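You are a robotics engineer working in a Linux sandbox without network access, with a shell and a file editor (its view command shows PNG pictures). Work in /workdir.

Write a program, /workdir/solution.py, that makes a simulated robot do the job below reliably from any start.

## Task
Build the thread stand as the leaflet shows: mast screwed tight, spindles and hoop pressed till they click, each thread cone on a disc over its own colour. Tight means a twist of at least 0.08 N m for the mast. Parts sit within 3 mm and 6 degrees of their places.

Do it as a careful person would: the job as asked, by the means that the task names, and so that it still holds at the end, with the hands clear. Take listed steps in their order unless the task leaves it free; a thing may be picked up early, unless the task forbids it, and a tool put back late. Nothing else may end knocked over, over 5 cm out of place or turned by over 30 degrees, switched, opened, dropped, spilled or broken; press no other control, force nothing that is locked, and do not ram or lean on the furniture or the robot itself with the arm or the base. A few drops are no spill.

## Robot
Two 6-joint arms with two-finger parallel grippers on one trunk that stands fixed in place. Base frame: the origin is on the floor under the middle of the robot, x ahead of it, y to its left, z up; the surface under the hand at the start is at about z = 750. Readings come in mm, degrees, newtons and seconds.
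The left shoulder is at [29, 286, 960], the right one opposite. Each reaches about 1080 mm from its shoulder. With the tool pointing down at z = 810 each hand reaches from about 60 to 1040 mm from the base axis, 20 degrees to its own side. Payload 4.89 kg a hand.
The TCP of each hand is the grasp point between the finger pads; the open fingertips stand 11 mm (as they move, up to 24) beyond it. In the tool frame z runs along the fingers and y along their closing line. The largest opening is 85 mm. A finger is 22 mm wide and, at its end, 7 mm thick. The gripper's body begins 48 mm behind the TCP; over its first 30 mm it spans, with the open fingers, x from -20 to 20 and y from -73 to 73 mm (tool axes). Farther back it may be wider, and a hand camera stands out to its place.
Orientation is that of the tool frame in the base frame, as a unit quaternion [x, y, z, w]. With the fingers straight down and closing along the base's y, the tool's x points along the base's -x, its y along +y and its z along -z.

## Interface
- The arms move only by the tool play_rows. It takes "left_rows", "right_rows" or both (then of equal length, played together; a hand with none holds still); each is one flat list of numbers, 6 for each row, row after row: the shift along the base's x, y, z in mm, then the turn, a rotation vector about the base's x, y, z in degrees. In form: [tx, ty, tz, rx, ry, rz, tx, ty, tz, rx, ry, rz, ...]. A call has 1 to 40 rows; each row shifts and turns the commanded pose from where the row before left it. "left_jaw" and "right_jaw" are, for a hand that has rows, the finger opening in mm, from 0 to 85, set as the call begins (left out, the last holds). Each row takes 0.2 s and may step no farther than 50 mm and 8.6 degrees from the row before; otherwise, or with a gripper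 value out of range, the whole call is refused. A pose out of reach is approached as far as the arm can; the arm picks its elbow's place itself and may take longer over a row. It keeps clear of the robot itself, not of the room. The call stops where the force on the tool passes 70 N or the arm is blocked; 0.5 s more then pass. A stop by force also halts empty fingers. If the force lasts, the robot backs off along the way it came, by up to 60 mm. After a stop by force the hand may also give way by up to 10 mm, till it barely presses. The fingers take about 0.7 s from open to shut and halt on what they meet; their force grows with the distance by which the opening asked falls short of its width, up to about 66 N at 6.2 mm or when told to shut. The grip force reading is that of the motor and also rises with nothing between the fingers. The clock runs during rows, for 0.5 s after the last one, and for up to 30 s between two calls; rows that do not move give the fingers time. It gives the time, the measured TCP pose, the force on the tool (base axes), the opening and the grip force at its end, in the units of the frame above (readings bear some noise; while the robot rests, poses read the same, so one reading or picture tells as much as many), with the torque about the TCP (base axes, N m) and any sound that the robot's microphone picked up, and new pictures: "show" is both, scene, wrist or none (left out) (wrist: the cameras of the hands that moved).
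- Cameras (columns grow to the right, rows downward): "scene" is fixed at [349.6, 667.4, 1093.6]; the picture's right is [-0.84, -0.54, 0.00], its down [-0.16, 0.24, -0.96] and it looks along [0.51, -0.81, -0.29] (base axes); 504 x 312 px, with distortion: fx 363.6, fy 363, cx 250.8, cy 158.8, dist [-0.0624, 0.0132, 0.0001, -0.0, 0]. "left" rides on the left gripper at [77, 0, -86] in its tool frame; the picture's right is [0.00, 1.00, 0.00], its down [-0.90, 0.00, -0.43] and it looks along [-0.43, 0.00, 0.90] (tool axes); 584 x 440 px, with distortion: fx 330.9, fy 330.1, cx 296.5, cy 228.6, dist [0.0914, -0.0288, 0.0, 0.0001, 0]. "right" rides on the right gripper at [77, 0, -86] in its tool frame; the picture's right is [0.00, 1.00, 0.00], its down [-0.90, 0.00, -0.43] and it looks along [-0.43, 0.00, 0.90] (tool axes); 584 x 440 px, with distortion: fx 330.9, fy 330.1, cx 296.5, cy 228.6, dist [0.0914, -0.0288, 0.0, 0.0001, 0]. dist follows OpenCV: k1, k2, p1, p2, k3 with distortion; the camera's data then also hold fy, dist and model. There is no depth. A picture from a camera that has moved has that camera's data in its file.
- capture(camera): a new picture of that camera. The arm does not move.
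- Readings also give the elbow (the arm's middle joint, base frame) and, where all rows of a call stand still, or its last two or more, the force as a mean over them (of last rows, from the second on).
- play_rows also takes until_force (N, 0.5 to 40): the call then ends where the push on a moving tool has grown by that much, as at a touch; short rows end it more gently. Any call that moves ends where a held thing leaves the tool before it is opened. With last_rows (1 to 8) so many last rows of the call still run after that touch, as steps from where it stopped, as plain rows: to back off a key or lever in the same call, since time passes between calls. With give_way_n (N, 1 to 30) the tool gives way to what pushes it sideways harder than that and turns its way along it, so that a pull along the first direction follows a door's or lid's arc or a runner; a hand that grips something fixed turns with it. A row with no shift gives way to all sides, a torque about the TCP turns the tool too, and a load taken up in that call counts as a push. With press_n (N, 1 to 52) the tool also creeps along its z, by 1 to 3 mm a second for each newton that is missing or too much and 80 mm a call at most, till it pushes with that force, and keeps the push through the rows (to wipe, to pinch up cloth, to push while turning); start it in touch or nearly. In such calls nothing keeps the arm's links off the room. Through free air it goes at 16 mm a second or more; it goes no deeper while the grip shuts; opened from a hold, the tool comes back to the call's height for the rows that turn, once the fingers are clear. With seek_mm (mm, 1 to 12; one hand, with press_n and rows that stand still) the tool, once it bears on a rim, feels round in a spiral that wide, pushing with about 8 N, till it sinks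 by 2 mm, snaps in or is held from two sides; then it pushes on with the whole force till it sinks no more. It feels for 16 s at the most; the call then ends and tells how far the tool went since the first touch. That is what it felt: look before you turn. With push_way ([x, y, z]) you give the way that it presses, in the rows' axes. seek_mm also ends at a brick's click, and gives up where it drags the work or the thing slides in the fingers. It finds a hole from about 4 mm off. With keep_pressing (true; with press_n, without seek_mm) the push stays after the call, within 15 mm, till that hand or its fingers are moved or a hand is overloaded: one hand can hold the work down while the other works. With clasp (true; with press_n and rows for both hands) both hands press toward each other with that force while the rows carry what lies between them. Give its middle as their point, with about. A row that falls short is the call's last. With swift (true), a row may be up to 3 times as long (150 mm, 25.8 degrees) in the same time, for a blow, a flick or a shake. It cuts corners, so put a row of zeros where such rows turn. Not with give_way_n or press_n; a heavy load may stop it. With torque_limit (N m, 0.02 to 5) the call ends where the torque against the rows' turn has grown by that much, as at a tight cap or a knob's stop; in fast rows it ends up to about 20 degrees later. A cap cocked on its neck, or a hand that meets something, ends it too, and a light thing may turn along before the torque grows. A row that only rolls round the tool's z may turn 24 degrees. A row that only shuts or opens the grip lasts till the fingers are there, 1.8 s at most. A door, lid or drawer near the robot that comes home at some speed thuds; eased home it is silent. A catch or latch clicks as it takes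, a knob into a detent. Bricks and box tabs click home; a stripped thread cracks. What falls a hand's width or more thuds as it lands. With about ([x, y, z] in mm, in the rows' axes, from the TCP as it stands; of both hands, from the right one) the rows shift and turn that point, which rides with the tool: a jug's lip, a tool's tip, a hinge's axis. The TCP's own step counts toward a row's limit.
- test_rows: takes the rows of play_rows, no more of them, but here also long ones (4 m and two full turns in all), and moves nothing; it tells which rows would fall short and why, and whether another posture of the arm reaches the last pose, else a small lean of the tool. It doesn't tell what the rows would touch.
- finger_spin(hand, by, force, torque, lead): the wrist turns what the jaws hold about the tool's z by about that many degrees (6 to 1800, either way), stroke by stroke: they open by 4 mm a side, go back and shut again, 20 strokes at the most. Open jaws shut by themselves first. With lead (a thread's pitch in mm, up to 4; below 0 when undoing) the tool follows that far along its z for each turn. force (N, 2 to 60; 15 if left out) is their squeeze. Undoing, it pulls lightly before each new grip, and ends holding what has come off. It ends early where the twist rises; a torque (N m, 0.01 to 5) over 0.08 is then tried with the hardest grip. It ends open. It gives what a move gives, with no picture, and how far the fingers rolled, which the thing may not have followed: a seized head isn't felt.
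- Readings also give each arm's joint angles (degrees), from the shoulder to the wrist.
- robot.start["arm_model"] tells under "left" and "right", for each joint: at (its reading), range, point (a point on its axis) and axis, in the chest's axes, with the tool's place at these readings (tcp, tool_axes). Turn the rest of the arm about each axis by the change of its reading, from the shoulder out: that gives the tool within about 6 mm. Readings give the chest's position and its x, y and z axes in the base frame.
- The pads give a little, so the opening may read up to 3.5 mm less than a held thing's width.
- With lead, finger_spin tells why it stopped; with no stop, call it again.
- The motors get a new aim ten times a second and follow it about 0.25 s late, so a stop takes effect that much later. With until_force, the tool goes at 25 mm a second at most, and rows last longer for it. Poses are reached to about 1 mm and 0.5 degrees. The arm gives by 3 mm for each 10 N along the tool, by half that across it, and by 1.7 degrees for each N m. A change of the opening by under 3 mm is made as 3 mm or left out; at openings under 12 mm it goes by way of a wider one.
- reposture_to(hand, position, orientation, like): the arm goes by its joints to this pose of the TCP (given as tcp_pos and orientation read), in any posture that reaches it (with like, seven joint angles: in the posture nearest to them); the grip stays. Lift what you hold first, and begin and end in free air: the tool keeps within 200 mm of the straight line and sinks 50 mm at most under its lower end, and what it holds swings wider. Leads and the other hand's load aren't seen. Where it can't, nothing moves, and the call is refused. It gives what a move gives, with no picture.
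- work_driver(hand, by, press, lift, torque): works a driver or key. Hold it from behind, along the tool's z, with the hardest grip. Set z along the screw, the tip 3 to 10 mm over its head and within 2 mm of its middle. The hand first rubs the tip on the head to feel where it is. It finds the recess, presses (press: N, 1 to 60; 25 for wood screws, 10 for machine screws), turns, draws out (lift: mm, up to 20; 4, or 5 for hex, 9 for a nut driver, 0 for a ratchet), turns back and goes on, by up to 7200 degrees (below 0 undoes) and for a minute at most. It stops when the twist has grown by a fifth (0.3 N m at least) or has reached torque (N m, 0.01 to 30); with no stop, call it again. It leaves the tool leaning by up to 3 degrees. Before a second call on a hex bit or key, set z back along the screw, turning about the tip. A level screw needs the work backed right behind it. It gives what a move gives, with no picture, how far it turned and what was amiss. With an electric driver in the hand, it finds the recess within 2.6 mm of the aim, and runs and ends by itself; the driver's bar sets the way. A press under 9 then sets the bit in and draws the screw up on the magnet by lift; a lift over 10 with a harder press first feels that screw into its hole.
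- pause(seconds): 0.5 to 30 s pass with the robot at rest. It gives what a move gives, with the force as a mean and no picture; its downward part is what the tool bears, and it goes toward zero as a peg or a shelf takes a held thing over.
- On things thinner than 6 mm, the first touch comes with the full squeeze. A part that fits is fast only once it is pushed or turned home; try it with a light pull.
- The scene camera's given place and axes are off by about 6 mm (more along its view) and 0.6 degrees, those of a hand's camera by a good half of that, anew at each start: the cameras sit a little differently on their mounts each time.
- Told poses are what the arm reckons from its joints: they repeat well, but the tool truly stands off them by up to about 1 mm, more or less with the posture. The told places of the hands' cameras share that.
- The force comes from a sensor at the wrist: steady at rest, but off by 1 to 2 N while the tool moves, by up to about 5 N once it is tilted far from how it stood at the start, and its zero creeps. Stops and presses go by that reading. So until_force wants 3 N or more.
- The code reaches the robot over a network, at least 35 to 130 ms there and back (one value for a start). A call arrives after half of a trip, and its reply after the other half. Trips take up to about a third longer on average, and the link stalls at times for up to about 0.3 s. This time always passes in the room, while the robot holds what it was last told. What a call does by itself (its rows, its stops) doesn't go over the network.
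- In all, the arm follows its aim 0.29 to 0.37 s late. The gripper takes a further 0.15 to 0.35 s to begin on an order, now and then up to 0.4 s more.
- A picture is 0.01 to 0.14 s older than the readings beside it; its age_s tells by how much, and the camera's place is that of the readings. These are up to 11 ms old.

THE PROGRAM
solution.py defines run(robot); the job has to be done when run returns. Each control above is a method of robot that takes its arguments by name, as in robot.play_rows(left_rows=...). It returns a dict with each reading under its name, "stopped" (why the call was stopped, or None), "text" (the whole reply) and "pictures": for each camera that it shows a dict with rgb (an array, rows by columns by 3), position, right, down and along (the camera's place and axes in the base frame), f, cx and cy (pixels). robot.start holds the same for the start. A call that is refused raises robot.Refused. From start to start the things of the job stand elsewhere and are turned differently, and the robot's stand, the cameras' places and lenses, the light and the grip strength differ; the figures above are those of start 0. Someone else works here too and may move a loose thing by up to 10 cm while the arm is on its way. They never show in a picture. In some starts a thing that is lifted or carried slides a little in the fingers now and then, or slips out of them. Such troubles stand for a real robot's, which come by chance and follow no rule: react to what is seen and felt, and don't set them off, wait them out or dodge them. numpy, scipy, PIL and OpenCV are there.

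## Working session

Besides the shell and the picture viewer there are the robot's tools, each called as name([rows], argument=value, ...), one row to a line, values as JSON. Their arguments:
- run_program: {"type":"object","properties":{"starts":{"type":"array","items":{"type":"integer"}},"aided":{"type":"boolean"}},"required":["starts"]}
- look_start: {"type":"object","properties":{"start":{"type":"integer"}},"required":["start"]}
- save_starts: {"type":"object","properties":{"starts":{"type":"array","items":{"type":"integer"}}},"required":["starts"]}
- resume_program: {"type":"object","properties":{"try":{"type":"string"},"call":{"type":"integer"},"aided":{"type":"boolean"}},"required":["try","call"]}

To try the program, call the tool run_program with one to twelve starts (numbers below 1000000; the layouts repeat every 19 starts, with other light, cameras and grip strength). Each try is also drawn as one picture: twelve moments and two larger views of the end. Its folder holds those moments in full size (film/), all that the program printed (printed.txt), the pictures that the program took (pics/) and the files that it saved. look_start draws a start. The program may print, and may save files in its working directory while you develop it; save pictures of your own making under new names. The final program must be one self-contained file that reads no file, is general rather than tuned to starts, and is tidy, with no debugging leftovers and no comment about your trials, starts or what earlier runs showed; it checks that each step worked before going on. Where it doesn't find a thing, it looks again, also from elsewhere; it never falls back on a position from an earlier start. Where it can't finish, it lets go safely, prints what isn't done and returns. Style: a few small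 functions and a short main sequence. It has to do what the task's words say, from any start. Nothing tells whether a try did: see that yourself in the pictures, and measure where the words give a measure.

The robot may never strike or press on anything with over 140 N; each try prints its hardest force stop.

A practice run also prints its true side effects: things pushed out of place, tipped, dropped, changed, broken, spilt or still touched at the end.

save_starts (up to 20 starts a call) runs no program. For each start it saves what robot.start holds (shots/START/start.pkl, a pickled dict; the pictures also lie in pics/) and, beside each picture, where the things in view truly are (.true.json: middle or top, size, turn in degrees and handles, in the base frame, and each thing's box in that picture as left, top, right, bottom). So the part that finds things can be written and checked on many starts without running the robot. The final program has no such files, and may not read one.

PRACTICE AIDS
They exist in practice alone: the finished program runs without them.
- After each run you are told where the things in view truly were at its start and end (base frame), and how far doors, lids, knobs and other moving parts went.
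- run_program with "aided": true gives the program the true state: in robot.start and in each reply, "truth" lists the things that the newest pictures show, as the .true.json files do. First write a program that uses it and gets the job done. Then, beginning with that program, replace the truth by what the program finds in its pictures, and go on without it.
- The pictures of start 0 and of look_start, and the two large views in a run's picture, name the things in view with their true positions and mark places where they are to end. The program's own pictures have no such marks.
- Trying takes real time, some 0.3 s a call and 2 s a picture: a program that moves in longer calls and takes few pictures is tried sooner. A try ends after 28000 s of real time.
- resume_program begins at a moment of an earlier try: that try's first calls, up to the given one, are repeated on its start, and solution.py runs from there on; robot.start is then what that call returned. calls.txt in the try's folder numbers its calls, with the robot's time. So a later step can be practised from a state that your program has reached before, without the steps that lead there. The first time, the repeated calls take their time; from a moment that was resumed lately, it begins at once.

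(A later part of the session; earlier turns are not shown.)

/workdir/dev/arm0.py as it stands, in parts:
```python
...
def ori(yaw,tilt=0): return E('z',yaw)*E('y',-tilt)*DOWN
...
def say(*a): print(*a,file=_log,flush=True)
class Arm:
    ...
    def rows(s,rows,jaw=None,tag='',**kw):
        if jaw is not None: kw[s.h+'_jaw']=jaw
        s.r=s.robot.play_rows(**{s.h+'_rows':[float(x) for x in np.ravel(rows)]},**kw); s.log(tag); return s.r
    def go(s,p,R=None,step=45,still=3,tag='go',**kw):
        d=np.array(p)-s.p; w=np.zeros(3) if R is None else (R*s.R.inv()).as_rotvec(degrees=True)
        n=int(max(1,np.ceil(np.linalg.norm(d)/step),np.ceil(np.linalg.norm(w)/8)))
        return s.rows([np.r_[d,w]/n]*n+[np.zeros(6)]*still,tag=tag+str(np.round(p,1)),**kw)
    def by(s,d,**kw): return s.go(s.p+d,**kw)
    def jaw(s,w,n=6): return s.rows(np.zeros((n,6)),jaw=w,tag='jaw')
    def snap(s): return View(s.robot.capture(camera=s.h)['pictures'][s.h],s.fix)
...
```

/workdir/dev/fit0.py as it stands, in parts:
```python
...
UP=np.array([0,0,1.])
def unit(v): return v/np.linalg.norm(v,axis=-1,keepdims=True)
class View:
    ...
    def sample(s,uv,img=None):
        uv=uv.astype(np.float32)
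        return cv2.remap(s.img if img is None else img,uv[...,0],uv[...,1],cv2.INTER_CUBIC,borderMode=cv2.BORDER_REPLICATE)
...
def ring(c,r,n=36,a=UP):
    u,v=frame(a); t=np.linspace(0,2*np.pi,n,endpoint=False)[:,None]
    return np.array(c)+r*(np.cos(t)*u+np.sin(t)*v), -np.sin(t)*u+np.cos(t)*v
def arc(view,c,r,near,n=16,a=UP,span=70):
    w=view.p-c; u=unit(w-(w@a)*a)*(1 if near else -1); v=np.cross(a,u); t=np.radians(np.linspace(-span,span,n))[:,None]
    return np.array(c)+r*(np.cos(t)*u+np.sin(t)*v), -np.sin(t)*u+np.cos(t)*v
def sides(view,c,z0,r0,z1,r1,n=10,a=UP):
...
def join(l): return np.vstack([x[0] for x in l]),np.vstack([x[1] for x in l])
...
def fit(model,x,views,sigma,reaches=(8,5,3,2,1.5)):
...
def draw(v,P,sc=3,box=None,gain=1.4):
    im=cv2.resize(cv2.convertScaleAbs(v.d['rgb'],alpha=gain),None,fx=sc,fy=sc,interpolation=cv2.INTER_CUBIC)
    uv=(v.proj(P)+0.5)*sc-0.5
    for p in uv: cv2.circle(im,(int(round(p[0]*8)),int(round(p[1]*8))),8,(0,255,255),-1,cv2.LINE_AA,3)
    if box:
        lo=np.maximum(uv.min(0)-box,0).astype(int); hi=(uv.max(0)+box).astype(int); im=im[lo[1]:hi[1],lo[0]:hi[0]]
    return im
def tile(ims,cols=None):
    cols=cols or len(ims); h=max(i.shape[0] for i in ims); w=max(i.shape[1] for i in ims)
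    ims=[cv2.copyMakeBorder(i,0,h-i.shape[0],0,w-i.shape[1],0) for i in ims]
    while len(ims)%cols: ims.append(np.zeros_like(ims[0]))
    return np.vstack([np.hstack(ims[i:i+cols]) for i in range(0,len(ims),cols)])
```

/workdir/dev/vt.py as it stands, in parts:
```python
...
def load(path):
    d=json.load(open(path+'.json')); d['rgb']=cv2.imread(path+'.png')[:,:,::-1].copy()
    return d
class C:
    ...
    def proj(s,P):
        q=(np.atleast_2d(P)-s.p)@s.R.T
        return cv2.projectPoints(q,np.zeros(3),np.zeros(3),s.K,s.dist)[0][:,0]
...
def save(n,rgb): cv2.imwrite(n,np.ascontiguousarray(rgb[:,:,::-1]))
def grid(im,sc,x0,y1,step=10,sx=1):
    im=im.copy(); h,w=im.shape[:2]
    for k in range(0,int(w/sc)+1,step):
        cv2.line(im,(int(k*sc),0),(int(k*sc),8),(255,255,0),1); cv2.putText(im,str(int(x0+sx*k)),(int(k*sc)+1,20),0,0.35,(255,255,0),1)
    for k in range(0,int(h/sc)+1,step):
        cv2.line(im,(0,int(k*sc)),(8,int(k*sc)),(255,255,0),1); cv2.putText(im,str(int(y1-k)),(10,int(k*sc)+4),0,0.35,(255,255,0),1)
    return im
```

View /workdir/tmp/a.png

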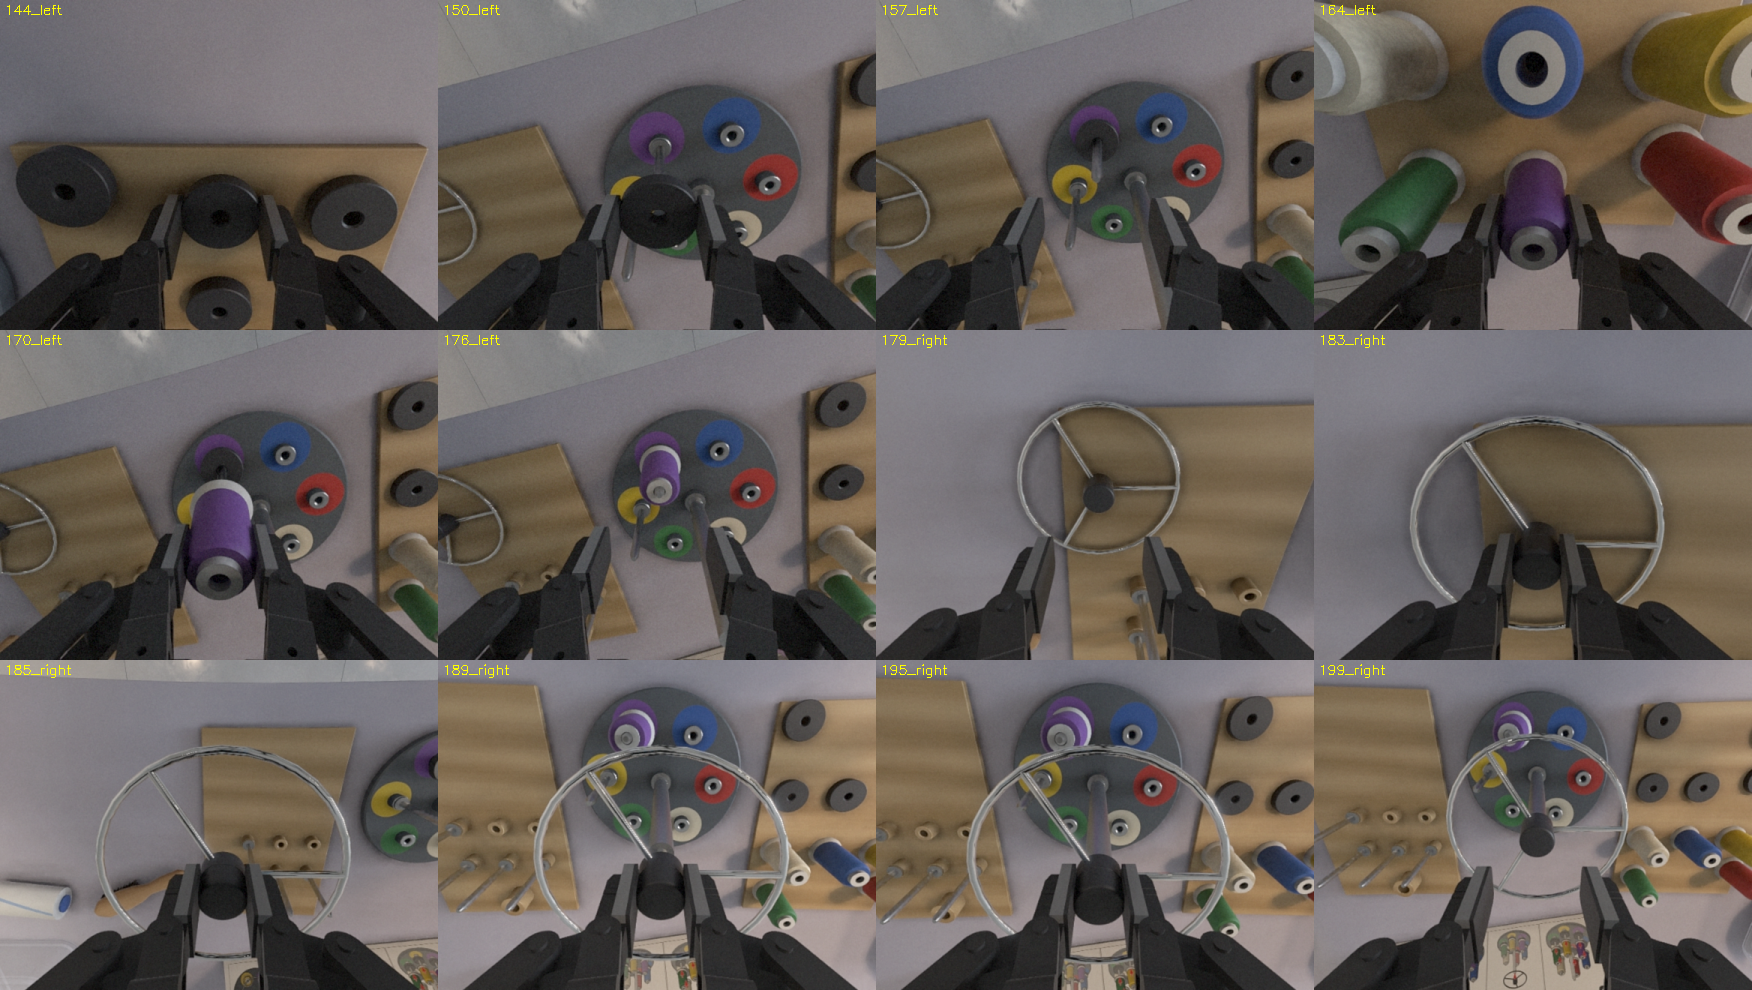

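```bash
cd /workdir; cat > dev/m5.py <<'EOF'
import sys,glob; sys.path.insert(0,'dev')
from vt import load,save,grid
from arm0 import *
fix=np.array([-0.15,-2.35,5.2,-0.17,-0.07,0.12])
W={k:View(load('runs/008_start0/pics/%s_right'%k),fix) for k in ['179','183','185','189','195','199']}
W.update({k+'a':View(load('runs/003_start0/pics/%s_right'%k),fix) for k in ['000','014','015']})
def torus(v,c,R,r,a,n=48):
    P,T=ring(c,R,n,a); N=unit(np.cross(T,P-v.p)); return np.vstack([P+r*N,P-r*N]),np.vstack([T,T])
def hoop(x,v,a=UP):
    c=x[:3]
    l=[torus(v,c+a*x[3],x[4],x[5],a),ring(c+a*x[6],x[7],24,a),sides(v,c,4,x[7],x[6]-2,x[7],6,a),arc(v,c,x[7],True,10,a)]
    return join(l)
x,e,q=fit(hoop,[660.5,-341,758,5,64,2,24,12],[W[k] for k in ['179','183','000a','014a','015a']],np.array([5,5,.1,5,5,.5,5,1]),(3,2,1.5,1.5)); print('hoop',x,e,q)
g=x[3:]
for k,x0 in [('179',[660.5,-341,758]),('183',[660.5,-341,758]),('189',[701.5,-34.6,962]),('195',[701,-34.6,949]),('199',[701,-34.6,949])]:
    m=lambda x,v: hoop(np.r_[x[:3],g],v,unit(np.array([x[3],x[4],1])))
    x,e,q=fit(m,x0+[0,0],[W[k]],np.array([3,3,3,.05,.05]),(4,3,2,1.5,1.5)); print(k,x[:3],np.degrees(x[3:]),e,q)
fix=np.array([0.75,1.41,-3.52,0.07,0.03,0.34])
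L={k:View(load('runs/008_start0/pics/%s_left'%k),fix) for k in ['133','135','137','140','160','164']}
def cone(x,v):
    c=np.array([x[0],x[1],758])
    return join([ring(c+UP*x[2],x[3],20),ring(c+UP*x[2],x[4],12),sides(v,c,10,x[5],56,x[6],12),arc(v,c,x[7],True,12),arc(v,c+UP*x[8],x[9],True,12)])
for c0,ks in (([804.6,200.8],['133','135','137','160']),([804.6,268.8],['133','135','137','160'])):
  x,e,q=fit(cone,c0+[69,10,5,18,15.5,21,5,18],[L[k] for k in ks],np.array([3.]*10),(4,3,2,1.5,1.5)); print('cone',x,e,q)
ims=[draw(L[k],cone(x,L[k])[0],4,30) for k in ['135','137']]
def disc(x,v):
    c=np.array([x[0],x[1],758])
    return join([arc(v,c+UP*x[2],x[3],False,20),arc(v,c,x[3],True,20),ring(c+UP*x[2],x[4],12)])
x,e,q=fit(disc,[649.6,200.8,10,21,5],[L[k] for k in ['133','140']],np.array([3.]*5),(4,3,2,1.5,1.5)); print('disc',x,e,q)
ims.append(draw(L['140'],disc(x,L['140'])[0],5,30))
v=L['135']
X,Y=np.meshgrid(np.arange(60*6)/6,85-np.arange(95*6)/6)
P=np.array([804.6,230.8,758])+X[...,None]*np.array([0,-1,0])+Y[...,None]*UP
ims.append(grid(cv2.convertScaleAbs(v.sample(v.proj(P),v.d['rgb']),alpha=1.4),6,30,85,10,-1))
save('tmp/a.png',tile(ims))
EOF
python3 dev/m5.py
```

```text
hoop [ 661.55 -340.92  756.66    4.19   63.75    1.57   24.52   11.61] 0.4051765700417479 0.7021276595744681
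179 [ 661.58 -340.87  756.63] [0.02 0.02] 0.257598941495448 0.8345864661654135
183 [ 661.6  -341.23  756.45] [-0.32 -0.03] 0.3459543457091684 0.7982456140350878
189 [702.02 -34.55 961.32] [ 0.29 -0.43] 0.24941388165336556 0.7916666666666666
195 [701.37 -34.52 947.66] [ 0.17 -0.07] 0.3257293359391706 0.7264957264957265
199 [700.46 -34.58 948.25] [ 1.  -0.1] 0.4061565938876776 0.7230769230769231
cone [804.6  199.85  67.62  10.03   4.68  17.62  16.74  21.38   5.95  17.88] 0.2539299541511628 0.8293515358361775
cone [804.57 267.55  67.73  10.04   4.73  17.7   16.79  21.23   6.02  17.87] 0.2709175913672841 0.8081761006289309
disc [649.36 200.03   7.92  20.93   4.82] 0.1609678934620067 0.8076923076923077
```

View /workdir/tmp/a.png

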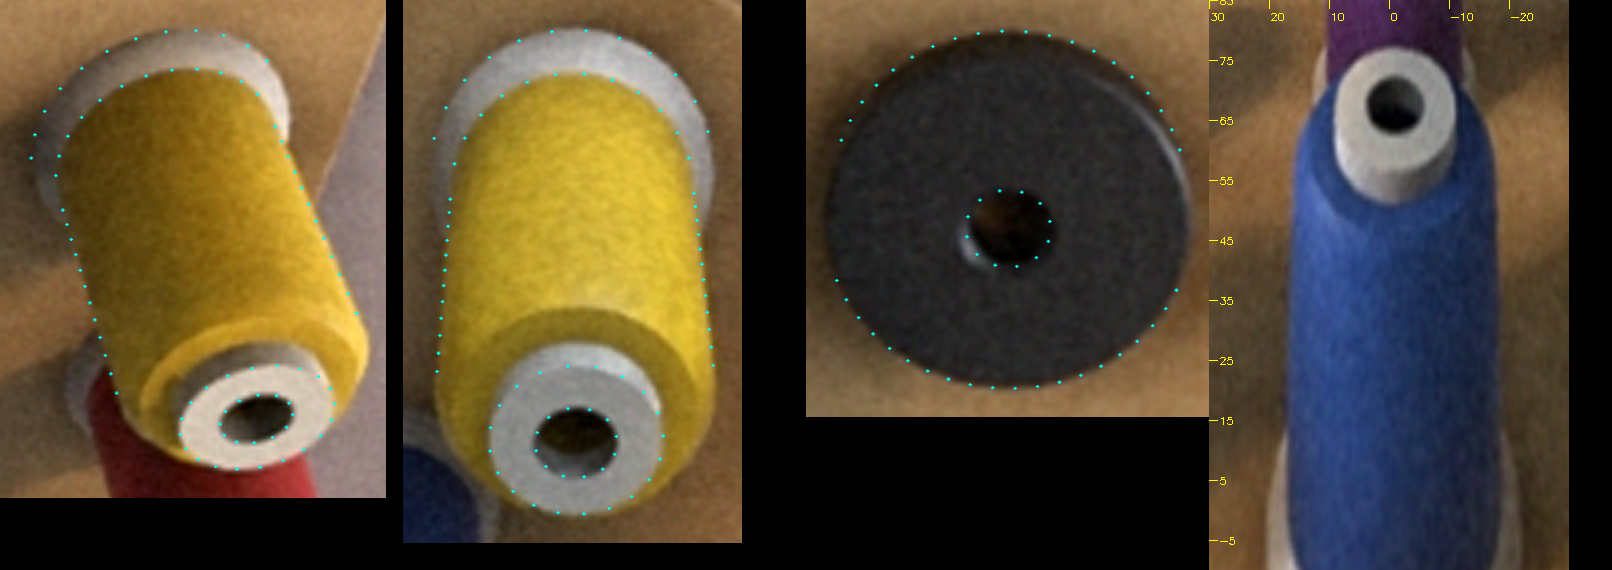

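```bash
cd /workdir; cat > solution.py <<'EOF'
import sys; sys.path.insert(0,'/workdir/dev')
from arm0 import *
def run(robot):
    t0=time.time()
    A=Arm(robot,'right'); A.fix=np.array([-0.15,-1.8,3.7,-0.17,-0.07,0.12])
    h=np.array([661.55,-340.9,758]); R=ori(0)
    A.go(h+[0,0,260],R,jaw=45,still=0); A.go(h+[0,0,60],R); A.go(h+[0,0,33],R,step=20); A.jaw(0,3); off=A.p-h
    A.by([0,0,240],still=0)
    top=np.array([700.8,-34.6,960]); A.go(top+off+[0,0,20],R); A.go(top+off+[0,0,2],R)
    A.by([0,0,-20],step=2,until_force=6,still=0,tag='touch'); say('hub',A.p-off-top)
    for f in (5,10,20,30,36):
        A.rows(np.zeros((5,6)),press_n=f,tag='press%d'%f); say('hub',A.p-off-top, A.r['text'].split('chest axes')[1])
        if 'heard' in A.r['text']: break
    A.rows(np.zeros((3,6)),tag='rest');A.by([0,0,3],step=1,still=3,tag='pull'); say('hub',A.p-off-top); A.by([0,0,-3],step=1,still=3,tag='back')
    A.jaw(45,3); A.by([0,0,30]); A.snap(); A.jaw(0,3)
    A.by([0,0,-30],step=3,until_force=5,still=0,tag='touch')
    for f in (30,42,52):
        A.rows(np.zeros((5,6)),press_n=f,tag='press%d'%f); say(A.r['text'].split('chest axes')[1])
    A.by([0,0,40]); A.snap()
    say(time.time()-t0)
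EOF
```

```text
(no output)
```

resume_program(try="006_start0", call=97)

```text
start 0: the program ran to its end; ended at 379 s after 26 calls; force stops 0; side effects: guide hoop is still touched; picture: runs/009_start0/film.png
truly, at the start (base frame, mm): thread stand base middle [826.0, -34.0, 768.0], turned -79.0 degrees; cone disc middle [650.0, 268.0, 763.0], turned -90.0 degrees; purple thread cone middle [877.0, 200.0, 792.0], turned -90.0 degrees; cone disc middle [650.0, 200.0, 763.0], turned -90.0 degrees; yellow thread cone middle [805.0, 268.0, 792.0], turned -90.0 degrees; cone disc middle [635.0, 126.0, 763.0], turned 176.0 degrees; green thread cone middle [877.0, 132.0, 792.0], turned -90.0 degrees; cone disc middle [712.0, 277.0, 763.0], turned -155.0 degrees; cream thread cone middle [805.0, 132.0, 792.0], turned -90.0 degrees; cone disc middle [722.0, 200.0, 763.0], turned -90.0 degrees; red thread cone middle [860.0, 283.0, 792.0], turned 86.0 degrees; cone disc middle [722.0, 132.0, 763.0], turned -90.0 degrees; blue thread cone middle [805.0, 200.0, 792.0], turned -90.0 degrees; spindle middle [765.0, -200.0, 813.0], turned -90.0 degrees; spindle middle [765.0, -250.0, 813.0], turned -90.0 degrees; spindle middle [765.0, -300.0, 813.0], turned -90.0 degrees
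truly, at the end (base frame, mm): thread stand base middle [701.0, -34.0, 776.0], turned -34.0 degrees; cone disc middle [650.0, 268.0, 763.0], turned -90.0 degrees; purple thread cone middle [877.0, 200.0, 792.0], turned -90.0 degrees; cone disc middle [650.0, 200.0, 763.0], turned -90.0 degrees; yellow thread cone middle [805.0, 268.0, 792.0], turned -90.0 degrees; cone disc middle [635.0, 126.0, 763.0], turned 176.0 degrees; green thread cone middle [877.0, 132.0, 792.0], turned -90.0 degrees; cone disc middle [712.0, 277.0, 763.0], turned -155.0 degrees; cream thread cone middle [805.0, 132.0, 792.0], turned -90.0 degrees; cone disc middle [722.0, 200.0, 763.0], turned -90.0 degrees; red thread cone middle [860.0, 283.0, 792.0], turned 86.0 degrees; cone disc middle [722.0, 132.0, 763.0], turned -90.0 degrees; blue thread cone middle [805.0, 200.0, 792.0], turned -90.0 degrees; spindle middle [696.0, -98.0, 825.0], turned -44.0 degrees; spindle middle [643.0, -62.0, 824.0], turned -24.0 degrees; spindle middle [765.0, -300.0, 813.0], turned -90.0 degrees
```

```bash
cd /workdir; d=$(ls -d runs/*/ | tail -1); grep -v '^go' $d/log.txt | grep -v '^$' | cut -c1-170
```

```text
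jaw r t=343 [ 661. -341.  791.] F [-0.4, -0.2, 0.3] M [0.03, -0.06, 0.01] w 23.9 65.8 
touch[700.6 -34.3 975. ] r t=352 [700.3 -34.5 982.5] F [-1.0, 0.4, 1.1] M [-0.09, -0.13, 0.01] w 23.9 65.9 ['stopped in row 10 (right hand): the force on the tool changed
hub [  0.05   0.2  -10.5 ]
press5 r t=353 [700.3 -34.5 982.4] F [-1.0, 0.2, 4.3] M [-0.12, -0.07, 0.0] w 23.9 65.8 
hub [  0.05   0.2  -10.6 ] : [[1.0, 0.0, 0.0001], [0.0, 1.0, 0.0], [-0.0001, 0.0, 1.0]]
press10 r t=355 [700.4 -34.5 982.4] F [-1.8, 0.1, 9.9] M [-0.18, -0.04, 0.01] w 23.9 65.6 
hub [  0.15   0.2  -10.6 ] : [[1.0, 0.0, 0.0002], [0.0, 1.0, 0.0], [-0.0002, 0.0, 1.0]]
press20 r t=357 [700.1 -34.6 982.3] F [-0.9, 0.3, 18.2] M [-0.13, -0.09, 0.0] w 23.9 65.3 
hub [ -0.15   0.1  -10.7 ] : [[1.0, 0.0, 0.0004], [0.0, 1.0, 0.0], [-0.0004, 0.0, 1.0]]
press30 r t=358 [700.2 -34.4 982.1] F [-1.5, 0.0, 29.8] M [-0.13, -0.06, 0.01] w 23.9 66.4 
hub [ -0.05   0.3  -10.9 ] : [[1.0, 0.0, 0.0007], [0.0, 1.0, 0.0], [-0.0007, 0.0, 1.0]]
press36 r t=360 [700.4 -34.4 982. ] F [-2.1, -0.2, 35.1] M [-0.11, -0.07, 0.0] w 23.9 65.7 
hub [  0.15   0.3  -11.  ] : [[1.0, 0.0, 0.0008], [0.0, 1.0, 0.0], [-0.0008, 0.0, 1.0]]
rest r t=361 [700.4 -34.4 982. ] F [-2.0, -0.4, 35.1] M [-0.09, -0.07, 0.0] w 23.9 65.7 
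pull[700.4 -34.4 985. ] r t=363 [700.4 -34.3 982. ] F [-1.4, 0.1, 29.3] M [-0.07, -0.05, 0.0] w 23.9 64.9 
hub [  0.15   0.4  -11.  ]
back[700.4 -34.3 979. ] r t=365 [700.4 -34.3 981.8] F [-2.2, -0.4, 34.6] M [-0.09, -0.08, 0.0] w 23.9 66.1 
jaw r t=368 [700.3 -34.3 982.1] F [-0.8, 0.5, 0.0] M [-0.05, -0.11, -0.01] w 45.5 0.0 
jaw r t=371 [699.9 -34.5 993.6] F [-0.8, 0.4, 0.7] M [-0.06, -0.09, -0.01] w 23.1 65.4 
touch[699.9 -34.5 963.6] r t=372 [699.9 -34.5 993.6] F [-0.7, 0.4, 0.8] M [-0.04, -0.11, -0.01] w 23.1 65.3 ['stopped in row 3 (right hand): the force on the tool changed
press30 r t=374 [700.1 -34.2 993.3] F [-4.0, -1.0, 29.0] M [-0.18, 0.0, -0.01] w 23.1 66.1 
: [[1.0, 0.0, 0.0008], [0.0, 1.0, 0.0], [-0.0008, 0.0, 1.0]]
press42 r t=375 [700.1 -34.  993.1] F [-6.7, -2.9, 41.0] M [-0.14, 0.03, -0.02] w 23.1 65.6 
: [[1.0, 0.0, 0.0011], [0.0, 1.0, 0.0], [-0.0011, 0.0, 1.0]]
press52 r t=377 [700.5 -34.1 983.8] F [-4.2, -0.4, 45.8] M [-0.31, -0.06, -0.04] w 23.9 65.4 ['heard: snap']
: [[1.0, 0.0, 0.0011], [0.0, 1.0, 0.0], [-0.0011, 0.0, 1.0]]
heard: snap
78.90262365341187
```

```bash
cd /workdir; d=$(ls -d runs/*/ | tail -1); grep -v '^$' $d/log.txt | tail -16 | cut -c1-330; grep -A3 'press50' runs/006_start0/log.txt | head -0; sed -n '/^pull/,+3p' runs/008_start0/log.txt | cut -c1-150
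```

```text
pull[700.4 -34.4 985. ] r t=363 [700.4 -34.3 982. ] F [-1.4, 0.1, 29.3] M [-0.07, -0.05, 0.0] w 23.9 64.9 
hub [  0.15   0.4  -11.  ]
back[700.4 -34.3 979. ] r t=365 [700.4 -34.3 981.8] F [-2.2, -0.4, 34.6] M [-0.09, -0.08, 0.0] w 23.9 66.1 
jaw r t=368 [700.3 -34.3 982.1] F [-0.8, 0.5, 0.0] M [-0.05, -0.11, -0.01] w 45.5 0.0 
go[ 700.3  -34.3 1012.1] r t=369 [700.  -34.5 993.6] F [-0.7, 0.2, 0.5] M [-0.03, -0.08, -0.01] w 45.5 0.1 
jaw r t=371 [699.9 -34.5 993.6] F [-0.8, 0.4, 0.7] M [-0.06, -0.09, -0.01] w 23.1 65.4 
touch[699.9 -34.5 963.6] r t=372 [699.9 -34.5 993.6] F [-0.7, 0.4, 0.8] M [-0.04, -0.11, -0.01] w 23.1 65.3 ['stopped in row 3 (right hand): the force on the tool changed by as much as was asked; the commanded pose now l']
press30 r t=374 [700.1 -34.2 993.3] F [-4.0, -1.0, 29.0] M [-0.18, 0.0, -0.01] w 23.1 66.1 
: [[1.0, 0.0, 0.0008], [0.0, 1.0, 0.0], [-0.0008, 0.0, 1.0]]
press42 r t=375 [700.1 -34.  993.1] F [-6.7, -2.9, 41.0] M [-0.14, 0.03, -0.02] w 23.1 65.6 
: [[1.0, 0.0, 0.0011], [0.0, 1.0, 0.0], [-0.0011, 0.0, 1.0]]
press52 r t=377 [700.5 -34.1 983.8] F [-4.2, -0.4, 45.8] M [-0.31, -0.06, -0.04] w 23.9 65.4 ['heard: snap']
: [[1.0, 0.0, 0.0011], [0.0, 1.0, 0.0], [-0.0011, 0.0, 1.0]]
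heard: snap
go[ 700.5  -34.1 1023.8] r t=378 [700.5 -34.7 991.4] F [-0.8, 0.3, -24.6] M [-0.05, -0.11, 0.0] w 23.9 65.9 
78.90262365341187
pull[700.2 -34.1 981.2] r t=444 [700.2 -34.1 978.6] F [-1.7, 0.6, 2.5] M [0.02, -0.13, 0.01] w 23.9 65.4 ['stopped in row 2 (right hand): the force on
jaw r t=446 [700.3 -34.2 978. ] F [-0.7, 0.1, 0.4] M [-0.04, -0.1, 0.02] w 44.7 0.0 
go[ 700.3  -34.2 1038. ] r t=448 [ 699.9  -34.2 1037.9] F [-0.2, 0.6, -0.2] M [-0.09, -0.02, 0.0] w 44.7 0.1 
191.26843929290771
```

```bash
cd /workdir; cat > solution.py <<'EOF'
import sys; sys.path.insert(0,'/workdir/dev')
from arm0 import *
import json
def run(robot):
    t0=time.time()
    T=robot.start['truth']; A=Arm(robot,'right'); L=Arm(robot,'left')
    def truth(arm,tag):
        r=robot.capture(camera=arm.h); json.dump(r.get('truth',[]),open('truth_%s.json'%tag,'w')); return r.get('truth',[])
    b=np.array([t['centre'] for t in T if 'base' in t['name']][0])
    sp=np.mean([t['centre'] for t in T if t['name']=='spindle'],0)
    cs=np.median([t['centre'] for t in T if 'cone' in t['name']],0)
    L.go([520,420,1080],ori(0),still=0); A.r=L.r
    def look(arm,tag,target,dist,pitch,yaw):
        R=ori(yaw,pitch-25.5); p=np.array(target)-dist*R.apply([-0.43,0,0.903])-R.apply([77,0,-86])
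        arm.go(p,R,still=2); return truth(arm,tag)
    look(A,'r1',[sp[0]-20,sp[1]+60,760],400,15,0)
    look(A,'r2',b,330,35,70)
    look(A,'r3',b,330,35,-60)
    look(A,'r4',[sp[0]-110,sp[1],760],280,20,0)
    A.go([520,-420,1080],ori(0),still=0); L.r=A.r
    look(L,'l1',[cs[0]+20,cs[1]-20,760],400,15,0)
    look(L,'l2',[cs[0]+60,cs[1],770],330,35,-50)
    T=look(L,'l3',[cs[0]+60,cs[1],770],330,35,40)
    say([(t['name'],t['centre'],t['tilt']) for t in T if t['tilt']])
    names=[t for t in T if not t['tilt'] and 'cone' in t['name'] and np.hypot(t['centre'][0]-60,t['centre'][1]-420)<860 and t['centre'][1]<cs[1]+40]
    names=[t for t in names if 'disc' in t['name']][:3]+[t for t in names if 'thread' in t['name']][:3]
    L.go([cs[0],cs[1],930],ori(0),still=0,jaw=54)
    for i,t in enumerate(names):
        c=np.array(t['centre']); h=18.5 if 'disc' in t['name'] else 20
        L.go([c[0],c[1],880],ori(0),still=2); L.go(c+[0,0,h],ori(0),step=30,still=2); L.jaw(0,2); p0=L.p
        L.by([0,0,130],still=0); L.go([620,cs[1]-100,930],ori(50),still=0); L.go(p0+[0,0,110],ori(0),still=2)
        T2=truth(L,'c%d'%i)
        same=[u for u in T2 if u['name']==t['name']]
        u=min(same,key=lambda u:np.linalg.norm(np.array(u['centre'])-(L.p-p0+c)))
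        say('RESULT',t['name'],np.array(u['centre'])-(L.p-p0+c),u['tilt'],L.r['left_grip_width'],L.r['left_finger_force'])
        L.go(p0+[0,0,12],still=0); L.go(p0-[0,0,1],step=4,until_force=5,still=0); L.jaw(54,2); L.by([0,0,100],still=0)
    say('time',time.time()-t0,L.r['clock'])
EOF
```

```text
(no output)
```

run_program(starts=[21,26,32,23,37,20], aided=true)

```text
start 21: the program ran to its end; ended at 133 s after 83 calls; force stops 0; side effects: none; picture: runs/010_start21/film.png
truly, at the start (base frame, mm): thread stand base middle [719.0, -100.0, 768.0], turned 3.0 degrees; cone disc middle [550.0, 218.0, 763.0], turned -90.0 degrees; purple thread cone middle [777.0, 150.0, 792.0], turned -90.0 degrees; cone disc middle [550.0, 150.0, 763.0], turned -90.0 degrees; yellow thread cone middle [705.0, 218.0, 792.0], turned -90.0 degrees; cone disc middle [555.0, 68.0, 763.0], turned 12.0 degrees; green thread cone middle [825.0, 3.0, 768.0], turned 9.0 degrees; cone disc middle [622.0, 218.0, 763.0], turned -90.0 degrees; cream thread cone middle [705.0, 82.0, 792.0], turned -90.0 degrees; cone disc middle [622.0, 150.0, 763.0], turned -90.0 degrees; red thread cone middle [777.0, 218.0, 792.0], turned -90.0 degrees; cone disc middle [622.0, 82.0, 763.0], turned -90.0 degrees; blue thread cone middle [699.0, 141.0, 792.0], turned 92.0 degrees; spindle middle [665.0, -250.0, 813.0], turned -90.0 degrees; spindle middle [665.0, -300.0, 813.0], turned -90.0 degrees; spindle middle [665.0, -350.0, 813.0], turned -90.0 degrees
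truly, at the end (base frame, mm): thread stand base middle [719.0, -100.0, 768.0], turned 3.0 degrees; cone disc middle [550.0, 218.0, 763.0], turned -90.0 degrees; purple thread cone middle [777.0, 149.0, 792.0], turned -90.0 degrees; cone disc middle [550.0, 149.0, 763.0], turned -90.0 degrees; yellow thread cone middle [705.0, 218.0, 792.0], turned -90.0 degrees; cone disc middle [555.0, 67.0, 763.0], turned 13.0 degrees; green thread cone middle [825.0, 3.0, 768.0], turned 9.0 degrees; cone disc middle [622.0, 218.0, 763.0], turned -90.0 degrees; cream thread cone middle [705.0, 81.0, 792.0], turned -90.0 degrees; cone disc middle [622.0, 149.0, 763.0], turned -90.0 degrees; red thread cone middle [777.0, 218.0, 792.0], turned -90.0 degrees; cone disc middle [622.0, 82.0, 763.0], turned -90.0 degrees; blue thread cone middle [699.0, 140.0, 792.0], turned 92.0 degrees; spindle middle [665.0, -250.0, 813.0], turned -90.0 degrees; spindle middle [665.0, -300.0, 813.0], turned -90.0 degrees; spindle middle [665.0, -350.0, 813.0], turned -90.0 degrees

start 26: the program ran to its end; ended at 131 s after 83 calls; force stops 0; side effects: none; picture: runs/010_start26/film.png
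truly, at the start (base frame, mm): thread stand base middle [787.0, 30.0, 768.0], turned -92.0 degrees; cone disc middle [600.0, 318.0, 763.0], turned -90.0 degrees; purple thread cone middle [815.0, 251.0, 792.0], turned -157.0 degrees; cone disc middle [600.0, 250.0, 763.0], turned -90.0 degrees; yellow thread cone middle [747.0, 374.0, 790.0], turned 69.0 degrees; cone disc middle [600.0, 182.0, 763.0], turned -90.0 degrees; green thread cone middle [827.0, 182.0, 792.0], turned -90.0 degrees; cone disc middle [672.0, 318.0, 763.0], turned -90.0 degrees; cream thread cone middle [755.0, 182.0, 792.0], turned -90.0 degrees; cone disc middle [672.0, 250.0, 763.0], turned -90.0 degrees; red thread cone middle [827.0, 318.0, 792.0], turned -90.0 degrees; cone disc middle [672.0, 182.0, 763.0], turned -90.0 degrees; blue thread cone middle [755.0, 250.0, 792.0], turned -90.0 degrees; spindle middle [715.0, -150.0, 813.0], turned -90.0 degrees; spindle middle [715.0, -200.0, 813.0], turned -90.0 degrees; spindle middle [715.0, -250.0, 813.0], turned -90.0 degrees
truly, at the end (base frame, mm): thread stand base middle [787.0, 30.0, 768.0], turned -92.0 degrees; cone disc middle [600.0, 318.0, 763.0], turned -90.0 degrees; purple thread cone middle [815.0, 251.0, 792.0], turned -157.0 degrees; cone disc middle [600.0, 250.0, 763.0], turned -90.0 degrees; yellow thread cone middle [747.0, 374.0, 790.0], turned 69.0 degrees; cone disc middle [601.0, 182.0, 763.0], turned -90.0 degrees; green thread cone middle [827.0, 182.0, 792.0], turned -90.0 degrees; cone disc middle [672.0, 318.0, 763.0], turned -90.0 degrees; cream thread cone middle [755.0, 182.0, 792.0], turned -90.0 degrees; cone disc middle [672.0, 249.0, 763.0], turned -89.0 degrees; red thread cone middle [827.0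, 318.0, 792.0], turned -90.0 degrees; cone disc middle [672.0, 182.0, 763.0], turned -90.0 degrees; blue thread cone middle [755.0, 250.0, 792.0], turned -90.0 degrees; spindle middle [715.0, -150.0, 813.0], turned -90.0 degrees; spindle middle [715.0, -200.0, 813.0], turned -90.0 degrees; spindle middle [715.0, -250.0, 813.0], turned -90.0 degrees

start 32: the program ran to its end; ended at 115 s after 72 calls; force stops 0; side effects: none; picture: runs/010_start32/film.png
truly, at the start (base frame, mm): thread stand base middle [835.0, -102.0, 768.0], turned -91.0 degrees; cone disc middle [644.0, 207.0, 763.0], turned -173.0 degrees; purple thread cone middle [877.0, 150.0, 792.0], turned -90.0 degrees; cone disc middle [650.0, 150.0, 763.0], turned -90.0 degrees; yellow thread cone middle [782.0, 275.0, 789.0], turned -109.0 degrees; cone disc middle [650.0, 82.0, 763.0], turned -90.0 degrees; green thread cone middle [877.0, 82.0, 792.0], turned -90.0 degrees; cone disc middle [722.0, 218.0, 763.0], turned -90.0 degrees; cream thread cone middle [805.0, 82.0, 792.0], turned -90.0 degrees; cone disc middle [722.0, 150.0, 763.0], turned -90.0 degrees; red thread cone middle [877.0, 218.0, 792.0], turned -90.0 degrees; cone disc middle [722.0, 82.0, 763.0], turned -90.0 degrees; blue thread cone middle [805.0, 150.0, 792.0], turned -90.0 degrees; spindle middle [765.0, -250.0, 813.0], turned -90.0 degrees; spindle middle [765.0, -300.0, 813.0], turned -90.0 degrees; spindle middle [765.0, -350.0, 813.0], turned -90.0 degrees
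truly, at the end (base frame, mm): thread stand base middle [835.0, -102.0, 768.0], turned -91.0 degrees; cone disc middle [644.0, 207.0, 763.0], turned -173.0 degrees; purple thread cone middle [877.0, 150.0, 792.0], turned -90.0 degrees; cone disc middle [650.0, 150.0, 763.0], turned -90.0 degrees; yellow thread cone middle [782.0, 275.0, 789.0], turned -109.0 degrees; cone disc middle [651.0, 81.0, 763.0], turned -90.0 degrees; green thread cone middle [877.0, 82.0, 792.0], turned -90.0 degrees; cone disc middle [722.0, 218.0, 763.0], turned -90.0 degrees; cream thread cone middle [805.0, 82.0, 792.0], turned -91.0 degrees; cone disc middle [700.0, 171.0, 763.0], turned -91.0 degrees; red thread cone middle [877.0, 218.0, 792.0], turned -90.0 degrees; cone disc middle [722.0, 82.0, 763.0], turned -90.0 degrees; blue thread cone middle [805.0, 150.0, 792.0], turned -90.0 degrees; spindle middle [765.0, -250.0, 813.0], turned -90.0 degrees; spindle middle [765.0, -300.0, 813.0], turned -90.0 degrees; spindle middle [765.0, -350.0, 813.0], turned -90.0 degrees

start 23: the program ran to its end; ended at 134 s after 83 calls; force stops 0; side effects: none; picture: runs/010_start23/film.png
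truly, at the start (base frame, mm): thread stand base middle [753.0, 63.0, 768.0], turned 170.0 degrees; cone disc middle [605.0, 411.0, 760.0], turned -95.0 degrees; purple thread cone middle [827.0, 300.0, 792.0], turned -90.0 degrees; cone disc middle [600.0, 300.0, 763.0], turned -90.0 degrees; yellow thread cone middle [760.0, 381.0, 792.0], turned -160.0 degrees; cone disc middle [600.0, 232.0, 763.0], turned -90.0 degrees; green thread cone middle [827.0, 232.0, 792.0], turned -90.0 degrees; cone disc middle [672.0, 368.0, 763.0], turned -90.0 degrees; cream thread cone middle [755.0, 232.0, 792.0], turned -90.0 degrees; cone disc middle [672.0, 300.0, 763.0], turned -90.0 degrees; red thread cone middle [827.0, 368.0, 792.0], turned -90.0 degrees; cone disc middle [668.0, 219.0, 763.0], turned 13.0 degrees; blue thread cone middle [766.0, 297.0, 792.0], turned 24.0 degrees; spindle middle [715.0, -100.0, 813.0], turned -90.0 degrees; spindle middle [715.0, -150.0, 813.0], turned -90.0 degrees; spindle middle [715.0, -200.0, 813.0], turned -90.0 degrees
truly, at the end (base frame, mm): thread stand base middle [753.0, 63.0, 768.0], turned 170.0 degrees; cone disc middle [605.0, 416.0, 755.0], turned -95.0 degrees; purple thread cone middle [829.0, 301.0, 792.0], turned -89.0 degrees; cone disc middle [600.0, 294.0, 763.0], turned -89.0 degrees; yellow thread cone middle [759.0, 379.0, 792.0], turned -159.0 degrees; cone disc middle [602.0, 226.0, 763.0], turned -89.0 degrees; green thread cone middle [830.0, 234.0, 792.0], turned -89.0 degrees; cone disc middle [672.0, 363.0, 763.0], turned -89.0 degrees; cream thread cone middle [758.0, 233.0, 792.0], turned -89.0 degrees; cone disc middle [713.0, 283.0, 763.0], turned -84.0 degrees; red thread cone middle [827.0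, 368.0, 792.0], turned -89.0 degrees; cone disc middle [671.0, 215.0, 763.0], turned 14.0 degrees; blue thread cone middle [767.0, 295.0, 792.0], turned 26.0 degrees; spindle middle [715.0, -100.0, 813.0], turned -90.0 degrees; spindle middle [715.0, -150.0, 813.0], turned -90.0 degrees; spindle middle [715.0, -200.0, 813.0], turned -90.0 degrees

start 37: the program ran to its end; ended at 126 s after 83 calls; force stops 0; side effects: none; picture: runs/010_start37/film.png
truly, at the start (base frame, mm): thread stand base middle [818.0, 71.0, 768.0], turned -92.0 degrees; cone disc middle [628.0, 404.0, 762.0], turned 127.0 degrees; purple thread cone middle [877.0, 300.0, 792.0], turned -90.0 degrees; cone disc middle [650.0, 300.0, 763.0], turned -90.0 degrees; yellow thread cone middle [805.0, 368.0, 792.0], turned -90.0 degrees; cone disc middle [650.0, 232.0, 763.0], turned -90.0 degrees; green thread cone middle [908.0, 213.0, 792.0], turned 0.0 degrees; cone disc middle [711.0, 394.0, 763.0], turned 65.0 degrees; cream thread cone middle [805.0, 232.0, 792.0], turned -90.0 degrees; cone disc middle [722.0, 300.0, 763.0], turned -90.0 degrees; red thread cone middle [894.0, 389.0, 792.0], turned -138.0 degrees; cone disc middle [722.0, 232.0, 763.0], turned -90.0 degrees; blue thread cone middle [783.0, 300.0, 792.0], turned -24.0 degrees; spindle middle [793.0, -102.0, 813.0], turned -91.0 degrees; spindle middle [792.0, -152.0, 813.0], turned -91.0 degrees; spindle middle [791.0, -202.0, 813.0], turned -91.0 degrees
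truly, at the end (base frame, mm): thread stand base middle [818.0, 71.0, 768.0], turned -92.0 degrees; cone disc middle [628.0, 404.0, 762.0], turned 127.0 degrees; purple thread cone middle [877.0, 301.0, 792.0], turned -90.0 degrees; cone disc middle [650.0, 301.0, 763.0], turned -89.0 degrees; yellow thread cone middle [805.0, 368.0, 792.0], turned -90.0 degrees; cone disc middle [650.0, 232.0, 763.0], turned -90.0 degrees; green thread cone middle [908.0, 213.0, 792.0], turned 0.0 degrees; cone disc middle [711.0, 394.0, 763.0], turned 65.0 degrees; cream thread cone middle [806.0, 232.0, 792.0], turned -89.0 degrees; cone disc middle [722.0, 300.0, 763.0], turned -89.0 degrees; red thread cone middle [894.0, 389.0, 792.0], turned -138.0 degrees; cone disc middle [722.0, 232.0, 763.0], turned -90.0 degrees; blue thread cone middle [784.0, 301.0, 792.0], turned -24.0 degrees; spindle middle [793.0, -102.0, 813.0], turned -91.0 degrees; spindle middle [792.0, -152.0, 813.0], turned -91.0 degrees; spindle middle [791.0, -202.0, 813.0], turned -91.0 degrees

start 20: the program ran to its end; ended at 130 s after 83 calls; force stops 0; side effects: none; picture: runs/010_start20/film.png
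truly, at the start (base frame, mm): thread stand base middle [718.0, 33.0, 768.0], turned -91.0 degrees; cone disc middle [547.0, 325.0, 763.0], turned -90.0 degrees; purple thread cone middle [756.0, 258.0, 792.0], turned 3.0 degrees; cone disc middle [546.0, 257.0, 763.0], turned -90.0 degrees; yellow thread cone middle [689.0, 343.0, 792.0], turned -72.0 degrees; cone disc middle [546.0, 189.0, 763.0], turned -90.0 degrees; green thread cone middle [773.0, 188.0, 792.0], turned -90.0 degrees; cone disc middle [619.0, 325.0, 763.0], turned -90.0 degrees; cream thread cone middle [701.0, 189.0, 792.0], turned -90.0 degrees; cone disc middle [618.0, 257.0, 763.0], turned -90.0 degrees; red thread cone middle [774.0, 324.0, 792.0], turned -90.0 degrees; cone disc middle [618.0, 189.0, 763.0], turned -90.0 degrees; blue thread cone middle [682.0, 277.0, 792.0], turned -113.0 degrees; spindle middle [661.0, -150.0, 813.0], turned -90.0 degrees; spindle middle [661.0, -200.0, 813.0], turned -90.0 degrees; spindle middle [661.0, -250.0, 813.0], turned -90.0 degrees
truly, at the end (base frame, mm): thread stand base middle [718.0, 33.0, 768.0], turned -91.0 degrees; cone disc middle [547.0, 323.0, 763.0], turned -90.0 degrees; purple thread cone middle [757.0, 257.0, 792.0], turned 4.0 degrees; cone disc middle [546.0, 257.0, 763.0], turned -90.0 degrees; yellow thread cone middle [689.0, 342.0, 792.0], turned -72.0 degrees; cone disc middle [548.0, 189.0, 763.0], turned -90.0 degrees; green thread cone middle [774.0, 188.0, 792.0], turned -90.0 degrees; cone disc middle [619.0, 324.0, 763.0], turned -90.0 degrees; cream thread cone middle [702.0, 189.0, 792.0], turned -90.0 degrees; cone disc middle [619.0, 257.0, 763.0], turned -90.0 degrees; red thread cone middle [774.0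, 324.0, 792.0], turned -90.0 degrees; cone disc middle [619.0, 188.0, 763.0], turned -90.0 degrees; blue thread cone middle [683.0, 276.0, 792.0], turned -113.0 degrees; spindle middle [661.0, -150.0, 813.0], turned -90.0 degrees; spindle middle [661.0, -200.0, 813.0], turned -90.0 degrees; spindle middle [661.0, -250.0, 813.0], turned -90.0 degrees
```

```bash
cd /workdir; for d in $(ls -d runs/*/ | tail -6); do echo $d; grep -E "RESULT|^\[|time|heard|left the|stopped in.*(held|block|70)" $d/log.txt | cut -c1-220; done
```

```text
runs/010_start20/
[]
RESULT cone disc [ 0.8  0.3 -0.4] 0 42.0 58.0
RESULT cone disc [ 1.   0.6 -0.6] 0 42.0 57.9
RESULT cone disc [ 1.5 -0.2 -0.1] 0 42.0 58.2
RESULT purple thread cone [ 0.5 -1.1  0.1] 0 34.8 58.8
RESULT green thread cone [ 1.2 -0.3  0.2] 0 34.8 57.3
RESULT cream thread cone [ 1.4 -0.4  0.7] 0 34.8 58.4
time 260.8782331943512 130.2
runs/010_start21/
[('green thread cone', [825.0, 3.0, 768.0], 93)]
RESULT cone disc [ 0.2 -0.3  0.1] 1 42.0 60.6
RESULT cone disc [ 0.4 -0.7 -0.1] 0 40.7 60.5
RESULT cone disc [ 0.1 -1.   0.1] 0 42.0 59.2
RESULT purple thread cone [ 0.2 -0.8  0.6] 0 34.9 59.6
RESULT cream thread cone [-0.1 -1.3  0.3] 1 34.9 60.2
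RESULT blue thread cone [0.1 0.1 1.1] 1 34.9 60.9
time 243.82121086120605 133.1
runs/010_start23/
[('cone disc', [605.0, 411.0, 760.0], 15)]
RESULT cone disc [0.2 0.6 0.2] 1 42.1 35.1
RESULT cone disc [ 0.3 -0.4 -0.3] 0 42.1 35.2
RESULT cone disc [  -1.7   49.9 -109.7] 0 0.0 28.3
RESULT purple thread cone [1.9 0.6 1.1] 0 34.7 34.5
RESULT green thread cone [2.5 1.5 0.2] 0 34.7 34.8
RESULT cream thread cone [2.7 0.8 0.1] 0 34.7 34.7
time 268.95382618904114 133.7
runs/010_start26/
[('yellow thread cone', [747.0, 374.0, 790.0], 38)]
RESULT cone disc [ 0.  -0.2 -0.6] 0 42.0 37.4
RESULT cone disc [0.3 0.1 0.2] 0 42.0 38.2
RESULT cone disc [ 0.1 -0.8  0.2] 0 42.0 38.3
RESULT purple thread cone [-0.5 -0.4  0.4] 0 34.5 37.2
RESULT green thread cone [ 0.6 -0.1  1. ] 0 34.8 37.3
RESULT cream thread cone [ 0.2 -0.2  0.7] 1 34.8 37.7
time 231.38568449020386 130.6
runs/010_start32/
[('yellow thread cone', [782.0, 275.0, 789.0], 38)]
RESULT cone disc [0.4 0.  0.3] 0 42.0 46.0
RESULT cone disc [ 0.1 -0.2 -0.5] 0 42.0 45.7
go[723.5 148.9 922.1] l t=70 [721.9 149.5 890.1] F [-0.2, 0.0, -0.3] M [0.0, -0.03, -0.01] w 0.0 34.0 ['stopped in row 3 (left hand): the held thing left the tool; the commanded pose is now the measured one']
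RESULT cone disc [ -22.9   12.3 -109.8] 0 0.0 34.8
RESULT cream thread cone [-0.3 -0.3 -0.1] 0 34.9 45.8
RESULT blue thread cone [0.6 0.4 0.3] 0 34.9 45.5
time 227.17494535446167 115.4
runs/010_start37/
[('cone disc', [628.0, 404.0, 762.0], 21)]
RESULT cone disc [0. 1. 0.] 0 42.0 44.8
RESULT cone disc [-0.1  0.2  0.4] 0 42.0 44.3
RESULT cone disc [-0.2 -0.5 -0.4] 0 42.0 44.7
RESULT purple thread cone [-0.1  1.1  0.6] 0 34.9 45.0
RESULT cream thread cone [0.7 0.1 0.1] 0 34.9 45.3
RESULT blue thread cone [-0.2  0.9  0.1] 0 34.4 44.8
time 221.84784770011902 125.7
```

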